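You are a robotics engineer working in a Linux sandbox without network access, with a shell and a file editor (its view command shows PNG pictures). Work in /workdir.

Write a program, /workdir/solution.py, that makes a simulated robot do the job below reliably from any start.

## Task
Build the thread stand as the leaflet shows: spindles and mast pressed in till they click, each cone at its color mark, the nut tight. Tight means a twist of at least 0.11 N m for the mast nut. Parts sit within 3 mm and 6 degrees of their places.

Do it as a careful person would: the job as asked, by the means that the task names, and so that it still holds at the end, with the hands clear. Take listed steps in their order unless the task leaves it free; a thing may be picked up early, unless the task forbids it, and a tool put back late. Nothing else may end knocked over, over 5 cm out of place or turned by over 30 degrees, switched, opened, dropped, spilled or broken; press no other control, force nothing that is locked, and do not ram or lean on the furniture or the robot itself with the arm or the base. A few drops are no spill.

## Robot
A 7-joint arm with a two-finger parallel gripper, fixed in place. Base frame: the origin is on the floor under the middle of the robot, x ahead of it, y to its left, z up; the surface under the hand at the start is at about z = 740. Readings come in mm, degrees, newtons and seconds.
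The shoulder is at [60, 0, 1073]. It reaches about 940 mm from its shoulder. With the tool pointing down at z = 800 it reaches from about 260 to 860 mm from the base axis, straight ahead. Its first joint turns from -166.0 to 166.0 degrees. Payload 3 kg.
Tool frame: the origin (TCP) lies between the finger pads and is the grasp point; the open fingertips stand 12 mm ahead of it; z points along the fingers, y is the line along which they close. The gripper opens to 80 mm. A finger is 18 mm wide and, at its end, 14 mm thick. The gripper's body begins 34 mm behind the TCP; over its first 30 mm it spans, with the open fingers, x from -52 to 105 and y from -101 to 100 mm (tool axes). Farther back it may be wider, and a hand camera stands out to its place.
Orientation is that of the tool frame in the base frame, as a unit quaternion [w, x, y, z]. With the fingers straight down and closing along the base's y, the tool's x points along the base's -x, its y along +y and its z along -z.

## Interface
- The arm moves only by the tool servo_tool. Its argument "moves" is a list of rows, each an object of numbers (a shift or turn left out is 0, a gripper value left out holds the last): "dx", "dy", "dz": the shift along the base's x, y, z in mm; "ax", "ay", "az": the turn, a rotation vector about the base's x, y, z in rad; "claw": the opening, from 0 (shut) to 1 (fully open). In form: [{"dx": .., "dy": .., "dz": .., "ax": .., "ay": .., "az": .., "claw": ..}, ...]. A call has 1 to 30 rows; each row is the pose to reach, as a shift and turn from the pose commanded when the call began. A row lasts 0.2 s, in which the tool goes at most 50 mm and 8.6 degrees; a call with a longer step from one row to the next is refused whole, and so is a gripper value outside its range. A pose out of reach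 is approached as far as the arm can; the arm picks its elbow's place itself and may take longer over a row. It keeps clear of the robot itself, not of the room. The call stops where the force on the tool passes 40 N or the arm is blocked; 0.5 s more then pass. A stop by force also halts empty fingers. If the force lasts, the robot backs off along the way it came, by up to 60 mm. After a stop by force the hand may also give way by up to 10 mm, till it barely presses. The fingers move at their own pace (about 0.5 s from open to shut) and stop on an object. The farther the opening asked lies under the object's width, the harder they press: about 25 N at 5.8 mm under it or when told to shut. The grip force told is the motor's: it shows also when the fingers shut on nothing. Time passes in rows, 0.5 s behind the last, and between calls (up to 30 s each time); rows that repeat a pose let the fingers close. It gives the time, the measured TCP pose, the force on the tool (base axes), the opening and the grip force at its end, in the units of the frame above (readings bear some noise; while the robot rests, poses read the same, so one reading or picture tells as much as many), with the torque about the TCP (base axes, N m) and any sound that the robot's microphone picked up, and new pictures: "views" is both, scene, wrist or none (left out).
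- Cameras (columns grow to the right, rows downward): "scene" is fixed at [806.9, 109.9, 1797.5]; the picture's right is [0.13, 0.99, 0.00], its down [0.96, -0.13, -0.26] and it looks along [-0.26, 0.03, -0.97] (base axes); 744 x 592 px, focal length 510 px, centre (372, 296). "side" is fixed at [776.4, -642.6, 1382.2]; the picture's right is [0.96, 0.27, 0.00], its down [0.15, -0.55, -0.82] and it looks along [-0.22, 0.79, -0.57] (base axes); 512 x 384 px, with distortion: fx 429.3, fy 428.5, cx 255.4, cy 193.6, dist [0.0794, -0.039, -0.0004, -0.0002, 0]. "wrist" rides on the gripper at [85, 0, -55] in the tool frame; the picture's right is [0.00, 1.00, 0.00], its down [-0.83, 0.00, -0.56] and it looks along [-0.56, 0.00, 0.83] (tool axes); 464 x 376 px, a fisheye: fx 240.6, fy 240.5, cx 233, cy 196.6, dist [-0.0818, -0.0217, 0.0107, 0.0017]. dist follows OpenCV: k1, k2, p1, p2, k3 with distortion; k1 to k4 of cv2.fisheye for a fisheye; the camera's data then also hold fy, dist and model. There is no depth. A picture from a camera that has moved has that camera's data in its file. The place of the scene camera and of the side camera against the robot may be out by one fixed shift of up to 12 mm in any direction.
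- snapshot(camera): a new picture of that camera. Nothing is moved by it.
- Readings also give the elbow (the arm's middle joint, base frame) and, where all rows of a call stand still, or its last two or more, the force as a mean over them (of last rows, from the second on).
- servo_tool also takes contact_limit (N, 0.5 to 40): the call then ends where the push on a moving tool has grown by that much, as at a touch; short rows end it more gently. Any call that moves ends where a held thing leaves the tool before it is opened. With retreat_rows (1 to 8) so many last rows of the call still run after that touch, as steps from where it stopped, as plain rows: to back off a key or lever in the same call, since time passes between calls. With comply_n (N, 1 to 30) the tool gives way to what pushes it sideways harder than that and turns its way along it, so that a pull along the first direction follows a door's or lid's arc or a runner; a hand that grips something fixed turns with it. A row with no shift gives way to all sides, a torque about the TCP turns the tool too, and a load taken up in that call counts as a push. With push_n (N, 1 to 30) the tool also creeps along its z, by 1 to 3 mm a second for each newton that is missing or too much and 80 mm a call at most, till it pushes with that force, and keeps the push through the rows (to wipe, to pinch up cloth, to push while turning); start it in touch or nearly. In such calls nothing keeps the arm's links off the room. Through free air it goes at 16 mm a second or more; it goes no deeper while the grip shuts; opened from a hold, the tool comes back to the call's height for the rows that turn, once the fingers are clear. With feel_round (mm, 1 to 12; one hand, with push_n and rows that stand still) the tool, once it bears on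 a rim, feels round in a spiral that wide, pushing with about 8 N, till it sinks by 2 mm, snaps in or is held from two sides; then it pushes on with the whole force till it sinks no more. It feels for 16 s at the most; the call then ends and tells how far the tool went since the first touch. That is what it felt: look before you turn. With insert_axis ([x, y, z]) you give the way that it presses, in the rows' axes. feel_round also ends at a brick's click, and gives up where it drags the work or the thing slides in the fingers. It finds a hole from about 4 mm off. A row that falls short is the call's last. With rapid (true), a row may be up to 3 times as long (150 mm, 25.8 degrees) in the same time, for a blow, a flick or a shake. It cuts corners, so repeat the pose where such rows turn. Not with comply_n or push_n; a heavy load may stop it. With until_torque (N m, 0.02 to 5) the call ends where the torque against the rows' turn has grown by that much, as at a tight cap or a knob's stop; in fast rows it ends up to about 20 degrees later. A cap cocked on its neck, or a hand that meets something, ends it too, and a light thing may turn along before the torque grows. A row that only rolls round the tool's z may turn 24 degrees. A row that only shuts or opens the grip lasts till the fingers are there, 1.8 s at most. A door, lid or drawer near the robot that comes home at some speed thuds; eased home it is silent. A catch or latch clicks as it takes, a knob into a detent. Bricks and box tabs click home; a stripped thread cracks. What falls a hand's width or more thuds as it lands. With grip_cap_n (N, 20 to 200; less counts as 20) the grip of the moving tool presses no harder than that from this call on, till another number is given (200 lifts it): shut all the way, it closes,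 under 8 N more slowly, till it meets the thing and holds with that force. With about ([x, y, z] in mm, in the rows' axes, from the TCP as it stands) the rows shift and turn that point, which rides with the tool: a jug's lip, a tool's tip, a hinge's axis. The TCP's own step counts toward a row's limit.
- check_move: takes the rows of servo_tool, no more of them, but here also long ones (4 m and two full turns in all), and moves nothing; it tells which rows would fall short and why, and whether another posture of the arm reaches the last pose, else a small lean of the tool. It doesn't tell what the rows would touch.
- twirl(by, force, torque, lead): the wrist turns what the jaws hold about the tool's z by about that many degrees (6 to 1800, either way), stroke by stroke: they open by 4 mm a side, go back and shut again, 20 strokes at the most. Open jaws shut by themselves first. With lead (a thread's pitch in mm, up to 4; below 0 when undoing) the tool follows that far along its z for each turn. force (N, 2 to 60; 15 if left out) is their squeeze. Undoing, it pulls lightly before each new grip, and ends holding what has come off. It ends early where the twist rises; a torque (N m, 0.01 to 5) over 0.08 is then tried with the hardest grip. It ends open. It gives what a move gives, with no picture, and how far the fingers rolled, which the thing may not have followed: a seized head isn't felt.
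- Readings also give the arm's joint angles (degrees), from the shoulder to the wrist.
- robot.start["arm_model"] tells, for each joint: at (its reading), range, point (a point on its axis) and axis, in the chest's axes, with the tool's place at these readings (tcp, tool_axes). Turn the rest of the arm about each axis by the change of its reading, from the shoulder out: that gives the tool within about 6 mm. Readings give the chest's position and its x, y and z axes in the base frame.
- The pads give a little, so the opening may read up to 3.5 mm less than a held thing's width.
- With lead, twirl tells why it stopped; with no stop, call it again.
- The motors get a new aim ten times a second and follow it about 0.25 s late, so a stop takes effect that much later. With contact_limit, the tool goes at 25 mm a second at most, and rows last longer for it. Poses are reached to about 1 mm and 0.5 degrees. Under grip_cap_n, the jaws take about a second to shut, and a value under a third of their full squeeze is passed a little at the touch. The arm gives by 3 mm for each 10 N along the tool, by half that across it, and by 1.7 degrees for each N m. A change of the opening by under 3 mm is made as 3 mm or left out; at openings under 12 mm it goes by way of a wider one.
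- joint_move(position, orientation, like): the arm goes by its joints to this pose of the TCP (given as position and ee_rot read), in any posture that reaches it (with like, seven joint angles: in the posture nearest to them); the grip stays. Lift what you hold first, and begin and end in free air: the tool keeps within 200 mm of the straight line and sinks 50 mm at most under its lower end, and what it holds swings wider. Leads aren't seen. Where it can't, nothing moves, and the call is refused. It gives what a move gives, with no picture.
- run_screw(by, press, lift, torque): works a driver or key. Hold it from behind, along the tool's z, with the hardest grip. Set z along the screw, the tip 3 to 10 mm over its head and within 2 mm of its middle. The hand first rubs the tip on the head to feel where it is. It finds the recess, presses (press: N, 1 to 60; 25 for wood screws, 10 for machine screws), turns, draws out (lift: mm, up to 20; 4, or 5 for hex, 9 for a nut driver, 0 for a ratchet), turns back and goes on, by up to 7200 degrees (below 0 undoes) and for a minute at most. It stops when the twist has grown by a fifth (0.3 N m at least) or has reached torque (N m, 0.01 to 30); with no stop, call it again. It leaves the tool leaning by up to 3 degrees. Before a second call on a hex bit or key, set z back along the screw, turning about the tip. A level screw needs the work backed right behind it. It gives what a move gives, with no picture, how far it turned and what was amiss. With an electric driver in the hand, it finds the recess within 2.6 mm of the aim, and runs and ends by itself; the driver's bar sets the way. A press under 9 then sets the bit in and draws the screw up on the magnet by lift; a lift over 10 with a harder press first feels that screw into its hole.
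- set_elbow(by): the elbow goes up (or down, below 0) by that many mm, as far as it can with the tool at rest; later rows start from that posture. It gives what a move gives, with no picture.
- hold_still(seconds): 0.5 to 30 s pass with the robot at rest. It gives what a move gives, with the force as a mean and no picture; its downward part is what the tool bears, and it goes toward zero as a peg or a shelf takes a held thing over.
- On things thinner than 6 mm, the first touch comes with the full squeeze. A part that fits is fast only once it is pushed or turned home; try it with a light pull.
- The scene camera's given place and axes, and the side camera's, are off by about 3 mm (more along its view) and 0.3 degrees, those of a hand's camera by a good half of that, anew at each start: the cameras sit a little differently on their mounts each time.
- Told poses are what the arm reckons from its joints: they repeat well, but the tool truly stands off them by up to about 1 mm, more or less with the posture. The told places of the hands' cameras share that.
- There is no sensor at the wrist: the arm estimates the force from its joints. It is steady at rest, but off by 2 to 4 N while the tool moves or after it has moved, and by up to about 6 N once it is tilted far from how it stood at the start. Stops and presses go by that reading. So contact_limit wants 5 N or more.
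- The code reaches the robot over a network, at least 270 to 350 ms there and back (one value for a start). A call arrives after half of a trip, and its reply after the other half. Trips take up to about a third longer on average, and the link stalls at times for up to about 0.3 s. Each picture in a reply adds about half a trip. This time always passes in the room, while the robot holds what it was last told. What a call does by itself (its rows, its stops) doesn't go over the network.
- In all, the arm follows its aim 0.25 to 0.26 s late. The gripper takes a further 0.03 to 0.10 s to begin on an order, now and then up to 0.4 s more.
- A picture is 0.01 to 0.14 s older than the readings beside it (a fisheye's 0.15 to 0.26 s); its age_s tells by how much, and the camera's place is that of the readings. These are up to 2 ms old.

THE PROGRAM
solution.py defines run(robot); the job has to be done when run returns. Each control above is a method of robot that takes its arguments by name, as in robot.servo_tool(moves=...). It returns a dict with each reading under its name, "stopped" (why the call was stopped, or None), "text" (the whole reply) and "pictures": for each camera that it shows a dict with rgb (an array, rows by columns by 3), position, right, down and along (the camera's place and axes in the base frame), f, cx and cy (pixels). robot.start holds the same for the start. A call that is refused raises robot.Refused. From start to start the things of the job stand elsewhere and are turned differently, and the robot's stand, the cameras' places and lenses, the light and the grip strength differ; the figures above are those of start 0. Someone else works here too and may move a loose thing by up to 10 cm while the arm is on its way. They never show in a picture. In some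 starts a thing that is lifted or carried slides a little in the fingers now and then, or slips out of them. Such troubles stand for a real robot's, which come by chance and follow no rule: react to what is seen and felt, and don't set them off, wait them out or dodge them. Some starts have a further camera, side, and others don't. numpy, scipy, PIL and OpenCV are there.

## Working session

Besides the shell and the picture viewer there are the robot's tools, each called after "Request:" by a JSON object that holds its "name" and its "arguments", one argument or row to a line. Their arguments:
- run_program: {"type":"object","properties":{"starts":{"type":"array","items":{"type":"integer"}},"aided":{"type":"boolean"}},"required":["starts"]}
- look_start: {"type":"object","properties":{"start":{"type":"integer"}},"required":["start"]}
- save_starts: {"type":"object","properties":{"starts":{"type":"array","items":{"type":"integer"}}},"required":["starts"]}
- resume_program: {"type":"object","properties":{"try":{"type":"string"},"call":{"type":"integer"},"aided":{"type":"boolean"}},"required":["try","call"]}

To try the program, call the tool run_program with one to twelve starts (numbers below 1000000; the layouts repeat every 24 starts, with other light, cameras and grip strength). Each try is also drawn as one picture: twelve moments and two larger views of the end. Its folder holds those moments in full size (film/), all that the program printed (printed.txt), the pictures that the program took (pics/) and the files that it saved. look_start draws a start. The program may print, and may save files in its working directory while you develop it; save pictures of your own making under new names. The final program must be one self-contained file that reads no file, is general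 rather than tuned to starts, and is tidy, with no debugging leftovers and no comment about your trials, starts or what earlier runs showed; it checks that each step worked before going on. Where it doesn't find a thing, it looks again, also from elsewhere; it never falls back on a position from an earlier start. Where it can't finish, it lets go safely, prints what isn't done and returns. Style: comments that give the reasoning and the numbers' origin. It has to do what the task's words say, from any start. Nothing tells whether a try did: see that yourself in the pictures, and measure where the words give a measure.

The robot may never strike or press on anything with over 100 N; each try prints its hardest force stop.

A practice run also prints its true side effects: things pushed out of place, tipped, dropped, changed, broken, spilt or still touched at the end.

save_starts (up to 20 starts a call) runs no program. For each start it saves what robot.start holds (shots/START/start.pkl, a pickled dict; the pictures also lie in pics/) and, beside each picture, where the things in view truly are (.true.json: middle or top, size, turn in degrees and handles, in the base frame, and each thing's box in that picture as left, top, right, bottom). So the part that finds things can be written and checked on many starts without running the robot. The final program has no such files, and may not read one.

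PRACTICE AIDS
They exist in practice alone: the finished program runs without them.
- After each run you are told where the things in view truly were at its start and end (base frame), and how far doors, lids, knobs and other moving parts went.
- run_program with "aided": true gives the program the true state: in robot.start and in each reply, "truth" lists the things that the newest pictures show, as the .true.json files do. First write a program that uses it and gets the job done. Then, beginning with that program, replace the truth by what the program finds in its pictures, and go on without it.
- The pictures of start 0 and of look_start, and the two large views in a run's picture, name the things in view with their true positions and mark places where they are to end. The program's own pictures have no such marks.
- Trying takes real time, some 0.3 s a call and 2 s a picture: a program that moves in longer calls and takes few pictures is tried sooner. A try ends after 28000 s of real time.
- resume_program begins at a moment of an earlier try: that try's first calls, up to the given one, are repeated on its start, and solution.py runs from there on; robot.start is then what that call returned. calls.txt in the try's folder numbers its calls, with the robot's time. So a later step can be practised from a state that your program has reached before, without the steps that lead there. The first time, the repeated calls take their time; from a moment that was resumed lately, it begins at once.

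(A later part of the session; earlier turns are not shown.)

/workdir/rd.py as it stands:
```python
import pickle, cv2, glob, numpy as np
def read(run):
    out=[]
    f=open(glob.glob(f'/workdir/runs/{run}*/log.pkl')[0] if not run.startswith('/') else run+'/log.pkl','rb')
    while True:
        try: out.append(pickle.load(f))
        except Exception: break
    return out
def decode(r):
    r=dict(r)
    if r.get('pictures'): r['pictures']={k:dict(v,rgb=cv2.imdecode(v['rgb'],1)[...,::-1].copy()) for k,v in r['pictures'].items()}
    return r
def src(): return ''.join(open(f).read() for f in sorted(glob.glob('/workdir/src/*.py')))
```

```bash
cd /workdir; ls; ls src; wc -l src/*.py; cat build.sh; cat mkres.py; cat tail_x.py; diff -r src_027 src | head -400
```

```text
build.sh
cal0.npy
cam.py
dev_wrap.py
ds.py
ed.py
fake.py
final_027.py
held.py
lay.py
lg.py
lib0.py
meas.py
mkodd.py
mkres.py
mont.py
odd.py
off.py
pics
probe_twirl.py
prof.py
r20.py
rd.py
runs
shots
show.sh
sl.sh
sm.sh
solution.py
src
src_014b
src_019
src_020
src_023
src_025
src_026
src_027
start0
t.py
t2.py
t3.py
tail_cm.py
tail_data.py
tail_inj.py
tail_res.py
tail_x.py
v
a_base.py
b_view.py
c_shapes.py
d_fit.py
e_arm.py
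f_space.py
g_eyes.py
h_hands.py
i_job.py
z_run.py
   153 src/a_base.py
   203 src/b_view.py
   282 src/c_shapes.py
   477 src/d_fit.py
   294 src/e_arm.py
   257 src/f_space.py
   283 src/g_eyes.py
   491 src/h_hands.py
   310 src/i_job.py
     4 src/z_run.py
  2754 total
#!/bin/bash
# build.sh final | build.sh dev [tail.py]
cd /workdir
if [ "$1" = final ]; then cat src/*.py > solution.py; else cat src/*.py dev_wrap.py $2 > solution.py; fi
python3 -c "import ast;ast.parse(open('/workdir/solution.py').read())" && wc -l solution.py
python3 -m pyflakes solution.py 2>/dev/null
"""mkres.py run call [nleft] -> tail_res.py: the state after that call, for resume_program (append own tail defining after(job))."""
import sys,pickle,base64
from rd import *
run,call=sys.argv[1],int(sys.argv[2]); L=read(run)
st={k:v for k,v in L[0][2].items() if k in('arm_model','chest position','chest axes')}
off=0
if L[0][0]=='start' and 'offset' in L[0][1]: off=L[0][1]['offset']
S=[k for n,k,r in L if n=='state' and k['n']==call]
if S: S=S[0]
else:
    S=dict([k for n,k,r in L if n=='tag' and k['n']<=call][-1],nleft=int(sys.argv[3]),load=None,last_place=None,aim=None,old=True)
def plain(x):
    if isinstance(x,np.ndarray): return x.tolist()
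    if isinstance(x,dict): return {k:plain(v) for k,v in x.items()}
    if isinstance(x,(list,tuple)): return [plain(v) for v in x]
    if isinstance(x,np.generic): return x.item()
    return x
open('tail_res.py','w').write(f'''
_S, _ST, _CALL = {plain(S)!r}, {plain(st)!r}, {call}
_K = {{k.name: k for k in (SPINDLE, LOWER_MAST, UPPER_MAST, PAD, HOLDER, NUT, BAR, *CONES.values())}}
def _thing(t):
    p = Bar(t[1]) if t[0] == 'guide bar' else Part(_K[t[0]], t[1]); p.pose = Pose(t[1], t[2]); return p
def after(job):
    job.prepare = lambda: None; job.run()
def run(robot):
    robot.start = dict(_ST, **robot.start)
    robot = _Rec(robot); robot.n = _CALL; job = Job(robot); a = job.arm
    a.set_frame(Pose(*_S['kit'])); a.mount, a.white = np.array(_S['mount']), np.array(_S['white'])
    if _S['aim']: a.aim = Pose(*_S['aim'])
    steps = seats_for(('yellow', 'green', 'red', 'blue')); done = len(steps) - _S['nleft']
    job.space.stand = [s.part for s in steps]
    job.seats, job.space.built = steps, [s.part for s in steps[:done]]
    if _S.get('old'): _S['things'] = [t for t in _S['things'] if not inside(BASE_AREA, np.array(t[1]))]
    job.space.loose = [_thing(t) for t in _S['things']]; job.space.load = _S['load'] and _thing(_S['load']); job.hands.width = _S.get('width', 0)
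    job.lost = _S.get('lost') and _thing(_S['lost'])
    if job.space.load: job.space.load.squash = _S.get('squash') or 1.0
    robot.job = job
    try: after(job)
    except Exception:
        _log(_tb.format_exc()); print(_tb.format_exc()[-700:])
    print('calls', robot.n, 'time', round(robot.t), 'real', round(_tm.time() - robot.t0))
''')

def run(robot):
    robot = _Rec(robot); robot.job = job = Job(robot)
    job.eyes.find_kit(robot.start["pictures"]["scene"]); job.eyes.read_marks(); job.arm.look(); job.arm.look()
diff -r src_027/a_base.py src/a_base.py
144a145,148
>     def turned(self, vector, pivot):
>         axes = turn(vector)
>         return Pose(pivot - axes @ pivot, axes) @ self
> 
diff -r src_027/c_shapes.py src/c_shapes.py
112,113c112
<         axes = turn(vector)
<         return self.moved(Pose(pivot - axes @ pivot, axes))
---
>         return self.moved(IDENTITY.turned(vector, pivot))
diff -r src_027/e_arm.py src/e_arm.py
187a188,192
>     def circle(self, pivot, angle, speed=CAREFUL):
>         """Turns the hand about an upright axis, counterclockwise as seen from above."""
>         start = self.aim
>         self.move(paced(lambda share: start.turned(share * angle * UP, pivot), speed))
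> 
diff -r src_027/f_space.py src/f_space.py
70c70,72
<         others = self.covers(taken)
---
>         # The hand comes from above, so nothing of it can get under the mounted bar.
>         others = self.covers(taken) + [Block((-130, 130, -12, 12, -230, 0), part.pose)
>                                        for part in self.built if part.kind is BAR]
diff -r src_027/g_eyes.py src/g_eyes.py
260c260
<     def at_seat(self, seat, just_left):
---
>     def at_seat(self, seat, from_here=True):
263c263
<         Where the hand has just left it, the first look is from there.
---
>         If a look from where the hand is doesn't show it down, two from the front follow.
265,267c265,268
<         covers, seen = self.space.covers(), None
<         for way in [None] * just_left + [(170, 90, 45), (170, 45, 35)]:
<             view = self.arm.look() if way is None else self.space.view_of(seat.part.middle, *way)
---
>         covers, seen, space = self.space.covers(seat.part), None, copy(self.space)
>         space.built = [*space.built, seat.part]
>         for way in [None] * from_here + [(170, 90, 45), (170, 45, 35)]:
>             view = self.arm.look() if way is None else space.view_of(seat.part.middle, *way)
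diff -r src_027/h_hands.py src/h_hands.py
30a31,50
> def skews(part):
>     """Angles off square at which the fingers may close on a part. A lying one turns with them."""
>     return (0, 20, 35, 50, 60) if 60 < part.tilt < 120 and part.kind is not PAD else (0,)
> 
> 
> def span(width, skew):
>     """The opening that fingers 19 mm wide need for a part that lies askew between them."""
>     return (width + 19 * np.sin(np.radians(skew))) / np.cos(np.radians(skew))
> 
> 
> def skewed_axes(part, skew):
>     """Ways to turn the hand askew of a lying part, as (cost, axes).
> 
>     They are for the gap behind the base, so the hand may lean across that.
>     """
>     return [(abs(lean) / 4, turn(lean * EX) @ hand_down(bearing(part.axis) + turned))
>             for turned in (skew, -skew, 180 + skew, 180 - skew)
>             for lean in (0, 6, -6, 12, -12, 18, -18, 24)]
> 
> 
76c96
< SLANTS = {NUT: (-8, 8), PAD: (-25, 25), HOLDER: (-25, 25)}
---
> SLANTS = {NUT: (-8, 8), PAD: (-25, 25), HOLDER: (-25, 31)}
106c126
<                 for short in (range(0, 46, 3) if seat.kind in (PAD, HOLDER) else (0,))]
---
>                 for short in range(0, {PAD: 46, HOLDER: 52}.get(seat.kind, 1), 3)]
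150c170
<     def grasps(self, part, seat, height=None):
---
>     def grasps(self, part, seat, height=None, skew=0):
154c174
<         fingers = hand_skin(round(kind.width_at(height) + 8))[0]
---
>         fingers = hand_skin(round(span(kind.width_at(height) + 8, skew)))[0]
156c176,177
<         for cost, axes in self.hand_axes(part, seat, makeshift):
---
>         ways = skewed_axes(part, skew) if skew else self.hand_axes(part, seat, makeshift)
>         for cost, axes in ways:
171c192
<         of reach is gripped anywhere, to be moved to a better place.
---
>         of reach is gripped anywhere, and askew if need be, to be moved to a better place.
174,175c195,196
<         for height in grip_places(kind):
<             options = self.grasps(part, seat, height)
---
>         for skew, height in product(skews(part), grip_places(kind)):
>             options = self.grasps(part, seat, height, skew)
177,178c198,201
<             choices = [(option[0] - spare / 5, option[1], width, width + spare) for spare in (18, 9)
<                        for option in [self.space.best(options, width + spare, part)] if option]
---
>             openings = [span(width + 8, skew)] if skew else [width + 18, width + 9]
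>             choices = [(option[0] - opening / 5, option[1], width, opening)
>                        for opening in openings if opening < 80
>                        for option in [self.space.best(options, opening, part)] if option]
287a311,331
> 
>     def swing_bar(self, square, angle):
>         """Brings a bar that is turned about its stud by an angle back to its square pose.
> 
>         The fingers lead it with 1 mm of play a side, as a firm grip would pull on the mast.
>         """
>         arm, space, stud = self.arm, copy(self.space), square.middle
>         bar = square.turned(angle * UP, stud)
>         space.built = [bar if part is square else part for part in space.built]
>         holds = [Pose([x, 0, 2], hand_down(heading)) for x in (-75, 75) for heading in (0, 180)]
>         option = space.best([(space.turning_cost(bar.pose @ hold)
>                               + space.turning_cost(square.pose @ hold), bar.pose @ hold)
>                              for hold in holds], BAR.width + 24, bar)
>         if option is None:
>             raise Failed("the hand can't get at the guide bar")
>         space.travel(option[1].shifted(30 * UP), BAR.width + 24)
>         self.width = BAR.width + 2
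>         if not arm.feel(option[1], 6):
>             arm.grip(self.width)
>             arm.circle(stud, -angle, 5)
>         self.let_go()
diff -r src_027/i_job.py src/i_job.py
25a26,30
> def askew(seen, seat):
>     """By how much the bar is turned from its seat; its ends are alike."""
>     return wrap(2 * bearing(seen.pose.axes[:, 0] @ seat.part.pose.axes)) / 2
> 
> 
31,32c36,37
<     askew = abs(seen.pose.axes[:, 0] @ seat.part.pose.axes[:, 1]) > np.sin(np.radians(3))
<     return seen.middle[2] - seat.part.middle[2] < 3.6 and not (seat.kind is BAR and askew)
---
>     return (seen.middle[2] - seat.part.middle[2] < 3.6
>             and (seat.kind is not BAR or abs(askew(seen, seat)) < 3))
46c51
<         self.left = None        # the seats that are still empty
---
>         self.seats = []
48a54,62
>         self.on_nut = None      # the hand's pose when it last let go of the nut
> 
>     @property
>     def left(self):
>         """The seats that are still empty."""
>         return [seat for seat in self.seats if seat.part not in self.space.built]
> 
>     def seat_of(self, kind):
>         return next(seat for seat in self.seats if seat.kind is kind)
57,58c71,72
<             if self.left != []:
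<                 names = [seat.kind.name for seat in self.left] if self.left else ["all parts"]
---
>             names = [seat.kind.name for seat in self.left] if self.seats else ["all parts"]
>             if names:
64,65c78,79
<         self.left = seats_for(self.eyes.read_marks())
<         self.space.stand = [seat.part for seat in self.left]
---
>         self.seats = seats_for(self.eyes.read_marks())
>         self.space.stand = [seat.part for seat in self.seats]
69c83
<         self.attempt(next(seat for seat in self.left if seat.kind is BAR), self.park)
---
>         self.attempt(self.seat_of(BAR), self.park)
72,83c86,108
<         seats = list(self.left)
<         for seat in seats:
<             self.attempt(seat, self.fit)
<             self.space.built.append(seat.part)
<             self.left.remove(seat)
<         # Turning the nut could have taken the bar along.
<         bar = next(seat for seat in seats if seat.kind is BAR)
<         self.space.built.remove(bar.part)
<         seen = self.eyes.at_seat(bar, just_left=True)
<         self.space.built.append(seen or bar.part)
<         if seen is None or not is_home(seen, bar):
<             raise Failed("the guide bar is not square to the base")
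---
>         """Fills the seats, then looks the stand over and mends what has come undone meanwhile."""
>         for _ in range(3):
>             for seat in self.left:
>                 self.attempt(seat, self.fit)
>                 self.space.built.append(seat.part)
>             self.square_bar()
>             self.check_spindles()
>             if not self.left:
>                 return
>         raise Failed("parts keep coming off the stand")
> 
>     def check_spindles(self):
>         """Empties the seats on the spindles that have lost their parts, and looks for those."""
>         for cone in map(self.seat_of, CONES.values()):
>             # What is under a part that is in its place can't have come off.
>             for seat in [seat for seat in self.seats[::-1] if seat.onto is cone.onto]:
>                 if self.eyes.at_seat(seat) is not None:
>                     break
>                 print(f"{seat.kind.name}: it has come off its spindle")
>                 self.space.built.remove(seat.part)
>         for seat in self.left[::-1]:
>             self.eyes.search(seat.kind, seat.part)
>         self.hands.placeable.cache_clear()      # there is less room now than the first time
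115c140
<             seen = self.eyes.at_seat(seat, just_left=False)
---
>             seen = self.eyes.at_seat(seat, from_here=False)
201c226
<         seen = self.eyes.at_seat(seat, just_left=True)
---
>         seen = self.eyes.at_seat(seat)
209,214c234,244
<         """Sets the nut on the stud and turns it till it is tight."""
<         arm = self.arm
<         if not arm.lower(goal, 6, seat.entry - 1.5, 3):      # the stud's thread begins 2.5 mm down
<             arm.feel_round(6)
<         for _ in range(3):
<             tight, on_nut = self.tighten(), arm.aim
---
>         """Sets the nut on the stud, whose thread begins 2.5 mm down, and tightens it."""
>         if not self.arm.lower(goal, 6, seat.entry - 1.5, 3):
>             self.arm.feel_round(6)
>         self.tighten(seat)
> 
>     def tighten(self, seat):
>         """Turns the nut between the fingers till it holds the torque, and sees that it is down."""
>         for again in range(3):
>             if again:       # its thread may have taken, so it is not lifted off
>                 self.return_to_nut()
>             tight, self.on_nut = self.run_down(seat), self.arm.aim
216c246
<             seen = self.eyes.at_seat(seat, just_left=True)
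---
>             seen = self.eyes.at_seat(seat)
218c248
<                 raise Lost("it is not on the stud", seat.part)
---
>                 raise Lost("the nut is not on the stud", seat.part)
221,223d250
<             # Its thread may have taken, so it is not lifted off but turned again where it is.
<             self.space.travel(on_nut.shifted(30 * UP))
<             arm.feel(on_nut.shifted(-1 * UP), 6)
226c253
<     def tighten(self):
---
>     def run_down(self, seat):
228,229c255,265
<         arm = self.arm
<         for _ in range(5):
---
>         arm, start, lowest = self.arm, self.arm.aim, seat.part.point(NUT.grip)[2]
>         for turns in range(0, 10, 2):
>             if turns:       # twirl drifts by a millimetre, and the bar is just under the fingertips
>                 plumb = Pose(start.origin, hand_down(heading_and_lean(arm.aim.axes)[0]))
>                 arm.go(plumb.at_height(max(start.origin[2] - turns, lowest)))
>             # A stroke is half a turn. If the last joint hasn't that much left, twirl may swing
>             # the elbow instead and lose its height, so the open hand is wound back first.
>             back = arm.angles[6] - (np.degrees(arm.joints.high[6]) - 225)
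>             if back > 35:
>                 arm.grip(NUT.width + 12)
>                 arm.circle(arm.aim.origin, back, Arm.FAST)
235a272,295
> 
>     def return_to_nut(self):
>         self.hands.width = NUT.width
>         self.space.travel(self.on_nut.shifted(30 * UP), NUT.width + 12)
>         self.arm.feel(self.on_nut, 6)
> 
>     def square_bar(self):
>         """Sees that the bar is square to the base; if not, eases the nut and turns it back."""
>         arm, bar, nut = self.arm, self.seat_of(BAR), self.seat_of(NUT)
>         for tries_left in (2, 1, 0):
>             seen = self.eyes.at_seat(bar)
>             if seen is not None and is_home(seen, bar):
>                 return
>             if seen is None or not tries_left:
>                 raise Failed("the guide bar is not square to the base")
>             print(f"guide bar: it has turned by {askew(seen, bar):.0f} degrees")
>             self.return_to_nut()
>             self.hands.clamp(NUT)
>             arm.circle(arm.aim.origin, 70)
>             self.hands.let_go()
>             seen = self.eyes.at_seat(bar) or seen       # the nut may have taken it along
>             self.hands.swing_bar(bar.part, askew(seen, bar))
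>             self.return_to_nut()
>             self.tighten(nut)
```

```bash
cd /workdir; cat src/h_hands.py
```

```text
# ---------------------------------------------------------------------------- handling parts

# How far the hand can lie over before it meets a table that its fingertips are near: with the
# camera underneath (a slant above 0), and the other way.
FLATTEST = (-58.0, 33.0)


def righting_lean(kind):
    """A lean from which a part still drops back on its foot: half of that at which it tips."""
    return 0.0 if kind.rod else 0.55 * np.degrees(np.arctan2(kind.radii[0], 0.45 * kind.height))


def slant_of(part, axes):
    """The angle between the fingers and the part's axis, signed as the tilt of hand_down."""
    return float(np.degrees(np.arctan2(-part.axis @ axes[:, 0], -part.axis @ axes[:, 2])))


def grip_height(part):
    """Where a part is gripped; a fallen one far enough from its top for the whole pad."""
    return part.kind.grip if part.tilt < 35 else min(part.kind.grip, part.kind.height - 6)


def grip_places(kind):
    """None, for the right grip height, and then makeshift ones from the middle outward."""
    heights = np.arange(10, kind.height - 9, 12)
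    return [None, *sorted(heights, key=lambda height: abs(height - kind.height / 2))]


def skews(part):
    """Angles off square at which the fingers may close on a part. A lying one turns with them."""
    return (0, 20, 35, 50, 60) if 60 < part.tilt < 120 and part.kind is not PAD else (0,)


def span(width, skew):
    """The opening that fingers 19 mm wide need for a part that lies askew between them."""
    return (width + 19 * np.sin(np.radians(skew))) / np.cos(np.radians(skew))


def skewed_axes(part, skew):
    """Ways to turn the hand askew of a lying part, as (cost, axes).

    They are for the gap behind the base, so the hand may lean across that.
    """
    return [(abs(lean) / 4, turn(lean * EX) @ hand_down(bearing(part.axis) + turned))
            for turned in (skew, -skew, 180 + skew, 180 - skew)
            for lean in (0, 6, -6, 12, -12, 18, -18, 24)]


def hover_for(grasp, part, opening):
    """The pose on the way to the grasp with the fingertips 15 mm short of the part."""
    up = way_up(grasp)
    near = part.skin(8)
    near = near[np.linalg.norm(np.cross(near - grasp.origin, up), axis=1) < 45]
    fingers = grasp.out(hand_skin(round(opening))[0])
    return grasp.shifted(up * ((near @ up).max() - (fingers @ up).min() + 15))


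def squared(load, opening):
    """A part in the tool's frame once the pads have centred it and squared it to their faces."""
    if load.kind is BAR:
        across = load.pose.axes[:, 1]
        axes, pinch = turn(swing(across, EY * np.sign(across[1]))), load.middle
    else:
        axes = turn(swing(load.axis, load.axis * [1, 0, 1]))
        height = np.clip((4 * UP - load.point(0)) @ load.axis, 0, load.kind.height)
        pinch = load.point(height)
    load = load.moved(Pose(pinch * [1, 0, 1] - axes @ pinch, axes))
    if load.kind is PAD:
        load.pose = Pose(load.middle, np.column_stack([np.cross(EY, load.axis), EY, load.axis]))
        load.squash = (opening - 0.5) / PAD.width
    return load


def at_rest(part):
    """How a part comes to rest that is let go just over the floor."""
    floor = floor_under(part.middle)
    if part.kind is BAR:
        return Bar([*part.middle[:2], floor + BAR.height / 2], bearing(part.pose.axes[:, 0]))
    if not part.kind.rod and part.tilt <= righting_lean(part.kind) + 3:
        return Part.standing(part.kind, [*part.point(0)[:2], floor])
    tilt, height = min(part.kind.rests, key=lambda rest: abs(rest[0] - 90))
    return Part(part.kind, [*part.middle[:2], floor + height], tilted(tilt, bearing(part.axis)))


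def holding(load, target):
    """The hand's poses that put the held part at the target, turned every way round."""
    spins = (0, 180) if load.kind is BAR else range(0, 360, 15)
    return [target.pose @ Pose(np.zeros(3), turn(UP * spin)) @ load.pose.inverse()
            for spin in spins]


# Slants at which a part may go to its seat. The nut has to turn about the fingers' axis, and
# the hold on a pad or holder is too short to aim it from the side.
SLANTS = {NUT: (-8, 8), PAD: (-25, 25), HOLDER: (-25, 31)}
ANY_SLANT = (-100, 55)


class Blocked(Failed):
    """There is no room for the hand at a part."""

    def __init__(self, part):
        super().__init__("the hand can't get at it")
        self.part = part


class Hands:
    """Picks parts up, carries them and lets them go."""

    def __init__(self, space, eyes):
        self.space, self.eyes, self.arm = space, eyes, space.arm
        self.width = 0.0        # of the held part, where it is gripped

    def placings(self, seat, load):
        """The hand's poses that bring a load to its seat, as (cost, pose, how far short of it).

        The hand's body meets the spindle's top before a pad or holder is down, so those
        slide the rest of the way.
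        """
        low, high = SLANTS.get(seat.kind, ANY_SLANT)
        if not low < slant_of(load, np.eye(3)) < high:
            return []
        return [(short / 6 + self.space.turning_cost(pose), pose.shifted(short * UP), short)
                for pose in holding(load, seat.part)
                for short in range(0, {PAD: 46, HOLDER: 52}.get(seat.kind, 1), 3)]

    @lru_cache(maxsize=None)
    def placeable(self, seat, slant):
        """Whether a part that is held at this slant can go straight to the seat."""
        part = seat.part
        load = part.moved(Pose(part.point(part.kind.grip), hand_down(0, slant)).inverse())
        return any(self.space.ranked(self.placings(seat, load), part.kind.width + 10, seat.onto,
                                     seat.entry + 20))

    def hand_axes(self, part, seat, makeshift):
        """Yields ways to turn the hand with the fingers closing across a part, as (cost, axes)."""
        if part.kind is BAR:    # rolled by about 16 degrees, the hand fits behind the bare base
            for roll, side, heading in product((0, 16, 17.5, 19), (1, -1), (0, 180)):
                yield roll ** 2 / 25, part.pose.axes @ turn(side * roll * EX) @ hand_down(heading)
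            return
        frame = turn(swing(UP, part.axis)) if part.tilt > 3 else np.eye(3)
        if part.tilt > 170:
            frame = turn(180 * EX)
        first = bearing(part.axis) if 8 < part.tilt < 170 else 0
        if 35 < part.tilt < 145:    # the fingers come down on both sides, or rolled off a wall
            spins = [s + roll for s in (0, 180) for roll in (0, 8, -8, 20, -20, 35, -35)]
        else:
            spins = range(0, 360, 15)
        slants = range(-50, 51, 10) if part.tilt < 8 else range(-175, 181, 5)
        for slant, spin in product(slants, spins):
            axes = frame @ hand_down(first + spin, slant)
            tilt, roll = angle_between(axes[:, 2], -UP), abs(90 - angle_between(axes[:, 1], UP))
            if tilt > 60 or (part.tilt < 35 and abs(slant) > 60):
                continue
            left = abs(slant - np.clip(slant, *FLATTEST))       # its lean if it is stood down
            if seat and not makeshift and self.placeable(seat, slant):
                cost = abs(slant) / 5 + tilt / 30
            elif left <= righting_lean(part.kind):
                cost = 22 + left / 4 + tilt / 15
            elif part.tilt > 145:       # it has to be laid on its side first
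                cost = 40 + left / 4
            else:       # a rod can go by way of the rack if the hand can stand it up
                can_stand = ANY_SLANT[0] < slant < ANY_SLANT[1]
                cost = 40 + tilt / 10 + 6 * (part.kind.rod and not can_stand)
            if part.kind.rod and part.tilt > 35:    # a tilted finger has only its corner down
                cost += (tilt / 12) ** 2
            yield cost + roll / 4 * (part.tilt > 35), axes

    def grasps(self, part, seat, height=None, skew=0):
        """Ways to take a part at a height, by default the right one, as (cost, pose)."""
        kind, options, makeshift = part.kind, [], height is not None
        height = height if makeshift else grip_height(part)
        fingers = hand_skin(round(span(kind.width_at(height) + 8, skew)))[0]
        fingers = fingers[fingers[:, 2] > 0]
        ways = skewed_axes(part, skew) if skew else self.hand_axes(part, seat, makeshift)
        for cost, axes in ways:
            pose = Pose(part.point(height), axes)
            # The fingertips stay 2 mm over what the part rests on.
            points = pose.out(fingers)
            sunk = max(0.0, (floor_under(points) - points[:, 2]).max() + 2.0)
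            if sunk < 13.5:     # else the pads would not get down to its axis
                pose = pose.shifted(sunk * way_up(pose))
                cost += sunk / 4 * (kind is PAD) + self.space.turning_cost(pose)
                options.append((cost, pose))
        return options

    def choose_grasp(self, part, seat):
        """The best grasp and the part's width there, with the opening for it.

        That is 18 mm more than the part, less where it's tight. A long part whose top is out
        of reach is gripped anywhere, and askew if need be, to be moved to a better place.
        """
        kind = part.kind
        for skew, height in product(skews(part), grip_places(kind)):
            options = self.grasps(part, seat, height, skew)
            width = kind.width_at(grip_height(part) if height is None else height)
            openings = [span(width + 8, skew)] if skew else [width + 18, width + 9]
            choices = [(option[0] - opening / 5, option[1], width, opening)
                       for opening in openings if opening < 80
                       for option in [self.space.best(options, opening, part)] if option]
            if choices:
                return min(choices, key=lambda choice: choice[0])[1:]
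        raise Blocked(part)

    def take(self, part, seat):
        """Looks at a part twice, goes down to it by touch, grips it and lifts it.

        The hold is chosen to suit the seat, if there is one.
        """
        arm, space, eyes = self.arm, self.space, self.eyes
        grasp = self.choose_grasp(part, seat)[0]
        part, views = eyes.look_at(part, heading_and_lean(grasp.axes)[0])
        for tries_left in (2, 1, 0):
            grasp, self.width, opening = self.choose_grasp(part, seat)
            hover = hover_for(grasp, part, opening)
            if arm.misses(hover) < 8:
                break
            space.travel(hover, opening)
            if tries_left:      # it may have been moved meanwhile
                part = eyes.look_again(part, views)
        arm.go(hover, opening=opening)
        if arm.feel(grasp, 7, 6) and length(arm.pose.origin - grasp.origin) > 3:
            arm.go(hover)
            eyes.forget(part, "the hand met something on its way down")
        if part.kind.rod and grasp.origin[2] - floor_under(grasp.origin) < 19:
            # A lying rod is so thin that the fingertips have to be all but on the floor.
            self.skim_floor()
        if not self.clamp(part.kind):
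            closed_at = arm.opening
            arm.grip(opening)
            arm.go(hover)
            if likeness([arm.look()], part, space.covers(part))[0] > ROD_SEEN and closed_at < 3:
                eyes.mirages.append(part)
            eyes.forget(part, f"the fingers closed to {closed_at:.0f} mm")
        space.loose.remove(part)
        space.load = squared(part.moved(arm.pose.inverse()), arm.opening)
        # What was lying may swing down between the pads, so it is lifted by its length. A rod
        # has to leave its hole even if it slides through the pads, or it would drag the board.
        lying = part.tilt > 35 and part.kind.height > 60
        lift = part.kind.height if lying else 45 if part.kind.rod else 25
        arm.go(arm.aim.shifted(lift * way_up(grasp)), 10)
        if lying:
            eyes.check_load()

    def skim_floor(self):
        """Lowers the fingertips onto the floor just under them and lifts them off it again."""
        self.arm.feel(self.arm.aim.shifted(-5 * UP), 5, 1)
        self.arm.follow([self.arm.aim.shifted(0.8 * UP)] * 2)

    def clamp(self, kind):
        """Closes the fingers. True if they stop on something of the part's width."""
        # Foam is pinched by 14 mm, which holds it with about 8 N. It may spring off the pads
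        # at the first touch, which ends the call early.
        for _ in range(3):
            if not self.arm.grip(PAD.width - 14 if kind is PAD else 0):
                break
        return self.holds(kind)

    def holds(self, kind):
        least = max(self.width - (17 if kind is PAD else 9), 3)
        return self.arm.squeeze > 2.5 and least < self.arm.opening < self.width + 5

    def bring(self, seat):
        """Carries the held part to hang over its seat.

        Gives the hand's pose at the seat, and how far short of that it has to let go; None
        if the part can't be put there with this hold.
        """
        arm, space = self.arm, self.space
        for _ in range(3):
            option = space.best(self.placings(seat, space.load), self.width + 10, seat.onto,
                                seat.entry + 20)
            if option is None:
                return None
            goal = option[1].shifted(-option[2] * UP)
            spin = seat.part.pose.inverse() @ goal @ space.load.pose
            space.travel(goal.shifted((seat.entry + 20) * UP))
            if not self.holds(seat.kind):
                raise Slipped("the fingers are empty")
            self.eyes.follow_base(*self.eyes.check_load())
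            better = seat.part.pose @ spin @ space.load.pose.inverse()
            if (length(better.origin - goal.origin) < 4
                    and length(turn_between(goal.axes, better.axes)) < 4):
                break
        arm.go(better.shifted((seat.entry + 5) * UP), 10)
        return better, option[2]

    def let_go(self):
        """Takes any push off, opens by 6 mm a side and rises clear of the part."""
        arm = self.arm
        if arm.misses(arm.aim) > 1:
            arm.follow([arm.pose] * 2)
        self.space.load = None
        arm.follow([arm.aim] * 3, self.width + 11)
        arm.go(arm.aim.shifted(45 * way_up(arm.aim)))

    def into_hole(self, goal):
        """Lowers the held rod into the hole under it by touch. True if it clicks."""
        arm, space = self.arm, self.space
        if not arm.lower(goal.shifted(-2 * UP), 7, HOLE_DEPTH - 3) and not arm.clicked:
            # The touch tells a slide from a swing, which look alike to the camera.
            early = arm.above(goal) - HOLE_DEPTH
            if early > 4:
                space.load = space.load.shifted(-early * space.load.axis)
                raise Failed("it has slid in the fingers")
            arm.feel_round(12)
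            if not arm.clicked and arm.above(goal) > HOLE_DEPTH - 3:
                raise Failed("it did not find its hole")
        return arm.clicked

    def swing_bar(self, square, angle):
        """Brings a bar that is turned about its stud by an angle back to its square pose.

        The fingers lead it with 1 mm of play a side, as a firm grip would pull on the mast.
        """
        arm, space, stud = self.arm, copy(self.space), square.middle
        bar = square.turned(angle * UP, stud)
        space.built = [bar if part is square else part for part in space.built]
        holds = [Pose([x, 0, 2], hand_down(heading)) for x in (-75, 75) for heading in (0, 180)]
        option = space.best([(space.turning_cost(bar.pose @ hold)
                              + space.turning_cost(square.pose @ hold), bar.pose @ hold)
                             for hold in holds], BAR.width + 24, bar)
        if option is None:
            raise Failed("the hand can't get at the guide bar")
        space.travel(option[1].shifted(30 * UP), BAR.width + 24)
        self.width = BAR.width + 2
        if not arm.feel(option[1], 6):
            arm.grip(self.width)
            arm.circle(stud, -angle, 5)
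        self.let_go()

    def stand_in_rack(self):
        """Puts the held rod in a free hole of the rack. False if this hold doesn't allow it."""
        space = self.space
        for mouth in RACK_HOLES[::-1]:
            seat = Seat(Part.standing(space.load.kind, mouth - HOLE_DEPTH * UP))
            brought = clearance(seat.part.skin(10), space.loose, 6) > 5 and self.bring(seat)
            if brought:
                self.into_hole(brought[0])
                self.let_go()
                space.loose.append(seat.part)
                return True
        return False

    def free_spots(self, reach, radius, avoid):
        """Level places for a part, as (cost, point on the floor).

        The part extends by the vector reach both ways from its middle, and by radius round that.
        """
        spots = np.array([[x, y, 0.0] for x in range(-490, 491, 20) for y in range(-300, -30, 20)])
        spots[:, 2] = floor_under(spots)
        body = spots[:, None] + np.outer(np.linspace(-1, 1, 5), reach) + 6 * UP
        rim = body[:, :, None] + (radius + 10) * np.array([compass(a) for a in range(0, 360, 45)])
        things = self.space.floors[2:] + self.space.covers()
        room = np.min([thing.distance(body) for thing in things], axis=(0, 2)) - radius
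        free = (np.ptp(floor_under(rim), axis=(1, 2)) == 0) & (room > 20)
        if avoid is not None:
            free &= avoid.distance(spots) > 150
        # A short way means less chance to slip. From the board, a part has farther to roll
        # before it falls off the table.
        cost = (np.linalg.norm((spots - self.arm.aim.origin)[:, :2], axis=1) / 120
                - np.minimum(room, 70) / 20 + 5 * ~inside(BOARD_AREA, spots, -30)
                + abs(np.linalg.norm((spots - self.arm.shoulder)[:, :2], axis=1) - 540) / 100)
        return [(cost[i], spots[i]) for i in np.argsort(cost) if free[i]][:60:2]

    def resting_options(self, avoid):
        """Poses of the hand that stand the held part down or lay it down, as (cost, pose).

        A part that can't be stood up with this hold is laid across the arm's reach, the way
        in which the hand can lie over farthest.
        """
        load, shoulder = self.space.load, self.arm.shoulder
        kind, skin, options = load.kind, load.skin(8), []
        slant = slant_of(load, np.eye(3))
        spots = {(heading, lying): self.free_spots(lying * kind.height / 2 * compass(heading),
                                                   kind.width / 2, avoid)
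                 for heading in range(0, 360, 15) for lying in (False, True)}
        for tilt in {*np.arange(-55, 56, 5.0), float(np.clip(slant, -58, 58))}:
            lean = abs(wrap(slant - tilt))
            if lean <= righting_lean(kind) and not kind.rod:
                cost, lying = lean / 5, False
            elif abs(lean - 92) < 38:
                cost, lying = 20 + abs(lean - 92) / 3 + abs(tilt) / 10, True
            else:
                continue
            for heading in range(0, 360, 15):
                axes = hand_down(heading, tilt)
                offset = [*(axes @ load.middle)[:2], (skin @ axes[2]).min()]
                for spot_cost, spot in spots[heading, lying]:
                    radial = abs(np.cos(np.radians(heading - bearing(spot - shoulder))))
                    options.append((cost + spot_cost + 8 * radial * lying,
                                    Pose(spot - offset, axes)))
        return options

    def parking_options(self):
        """Poses of the hand that lay the bar on the table beside the board."""
        options = []
        for x, y in product((-500, -475, 475, 500), (-190, -150, -110, -70)):
            bar = Bar([x, y, TABLE + 4], 90)
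            room = clearance(bar.skin(20), self.space.covers(), 70)
            away = length((bar.middle - self.arm.shoulder)[:2])
            options += [(-room / 10 + abs(away - 520) / 150 + self.space.turning_cost(pose), pose)
                        for pose in holding(self.space.load, bar) if room > 15]
        return options

    def set_down(self, avoid=None, well_held=True):
        """Puts the held part on a free spot, well away from a part that is to be avoided."""
        arm, space = self.arm, self.space
        if space.load.kind.rod and well_held and self.stand_in_rack():
            return
        options = self.parking_options() if space.load.kind is BAR else self.resting_options(avoid)
        # Where the fingertips stand out under the part, it drops the last few millimetres.
        option = space.best([(cost + drop / 2, pose.shifted(drop * UP))
                             for cost, pose in options for drop in (0, 2.5, 5, 8)],
                            self.width + 10)
        if option is None:
            raise Failed("there is no room to set it down")
        space.travel(option[1].shifted(18 * UP))
        arm.feel(option[1].shifted(-1 * UP), 5, 3)
        part = space.load.moved(arm.pose)
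        self.let_go()
        space.loose.append(at_rest(part))

    def could_take(self, part, without):
        """Whether the hand could get at a part if some loose ones weren't there."""
        space = copy(self.space)
        space.loose = [other for other in space.loose if other not in without]
        return any(any(space.ranked(self.grasps(part, None, height), part.kind.width + 9, part))
                   for height in grip_places(part.kind)[::2])

    def make_room(self, part):
        """Moves a neighbour that keeps the hand from a part; if there is none, pushes the part."""
        gaps = {other: clearance(other.skin(12), [part], 110) for other in self.space.loose
                if other is not part and not other.kind.rod}
        near = sorted((other for other in gaps if gaps[other] < 110), key=gaps.get)
        for count, other in enumerate(near, 1):
            if self.could_take(part, near[:count]) and self.could_take(other, []):
                self.take(other, None)
                self.set_down(avoid=part)
                return
        self.shove(part)

    def shoves(self, part):
        """Ways to push a part to where it can be taken, as (cost, the hand's first pose, shift).

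        A rod is pushed at its end, as it would only roll back from a push on its side.
        """
        space, skin, fingers, options = self.space, part.skin(6), hand_skin(0)[0], []
        walls = space.floors[2:] + space.covers(part)
        ends = (bearing(part.axis), bearing(-part.axis))
        for heading in ends if part.kind.rod else range(0, 360, 45):
            way, side = compass(heading), compass(heading + 90)
            for shift in np.outer((35, 70, 110, 160), way):
                moved = part.shifted(shift)
                if (not inside(TABLE_AREA, moved.middle, -60)
                        or clearance(np.linspace(part.middle, moved.middle, 20), walls, 1) < 0):
                    break
                if not self.could_take(moved, [part]):
                    continue
                rear = part.middle + way * ((skin - part.middle) @ way).min()
                for turned, tilt, aside in product((0, 90, 180, 270), (0, 8, -8, 16, -16, 30, -30),
                                                   (0, 5, -5, 9, -9)):
                    axes = hand_down(heading + turned, tilt)
                    tips = fingers @ axes.T
                    tips = tips[tips[:, 2] < tips[:, 2].min() + min(part.kind.width, 20)]
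                    tip = way * ((tips @ way).max() + 4) + side * ((tips @ side).mean() + aside)
                    z = floor_under(rear) + 2 - tips[:, 2].min()
                    start = Pose(rear - tip, axes).at_height(z)
                    cost = length(shift) / 20 + abs(tilt) / 6 + abs(aside) / 4
                    options.append((cost + space.turning_cost(start), start, shift))
                break
        return options

    def shove(self, part):
        """Pushes a part along the floor with shut fingers. It has to be looked for afterward."""
        arm, space = self.arm, self.space
        without = copy(space)
        without.loose = [other for other in space.loose if other is not part]
        for _, start, shift in islice(space.ranked(self.shoves(part), 0, part), 150):
            way = line(start, start.shifted(shift), 10)
            if all(without.room(pose, 0) > 0 for pose in way) and arm.reaches(way)[0].all():
                space.travel(start.shifted(40 * UP), 0)
                if not arm.feel(start, 7, 6):
                    self.skim_floor()
                    arm.feel(arm.aim.shifted(shift + 4 * unit(shift)), 10, 5)
                pushed = part.shifted((arm.aim.origin - start.origin) * [1, 1, 0])
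                arm.go(arm.aim.shifted(40 * UP - 4 * unit(shift)), opening=40)
                self.eyes.renew(part, pushed)
                self.eyes.forget(pushed, "it was pushed out of a tight place")
        self.eyes.doubt(part)
```

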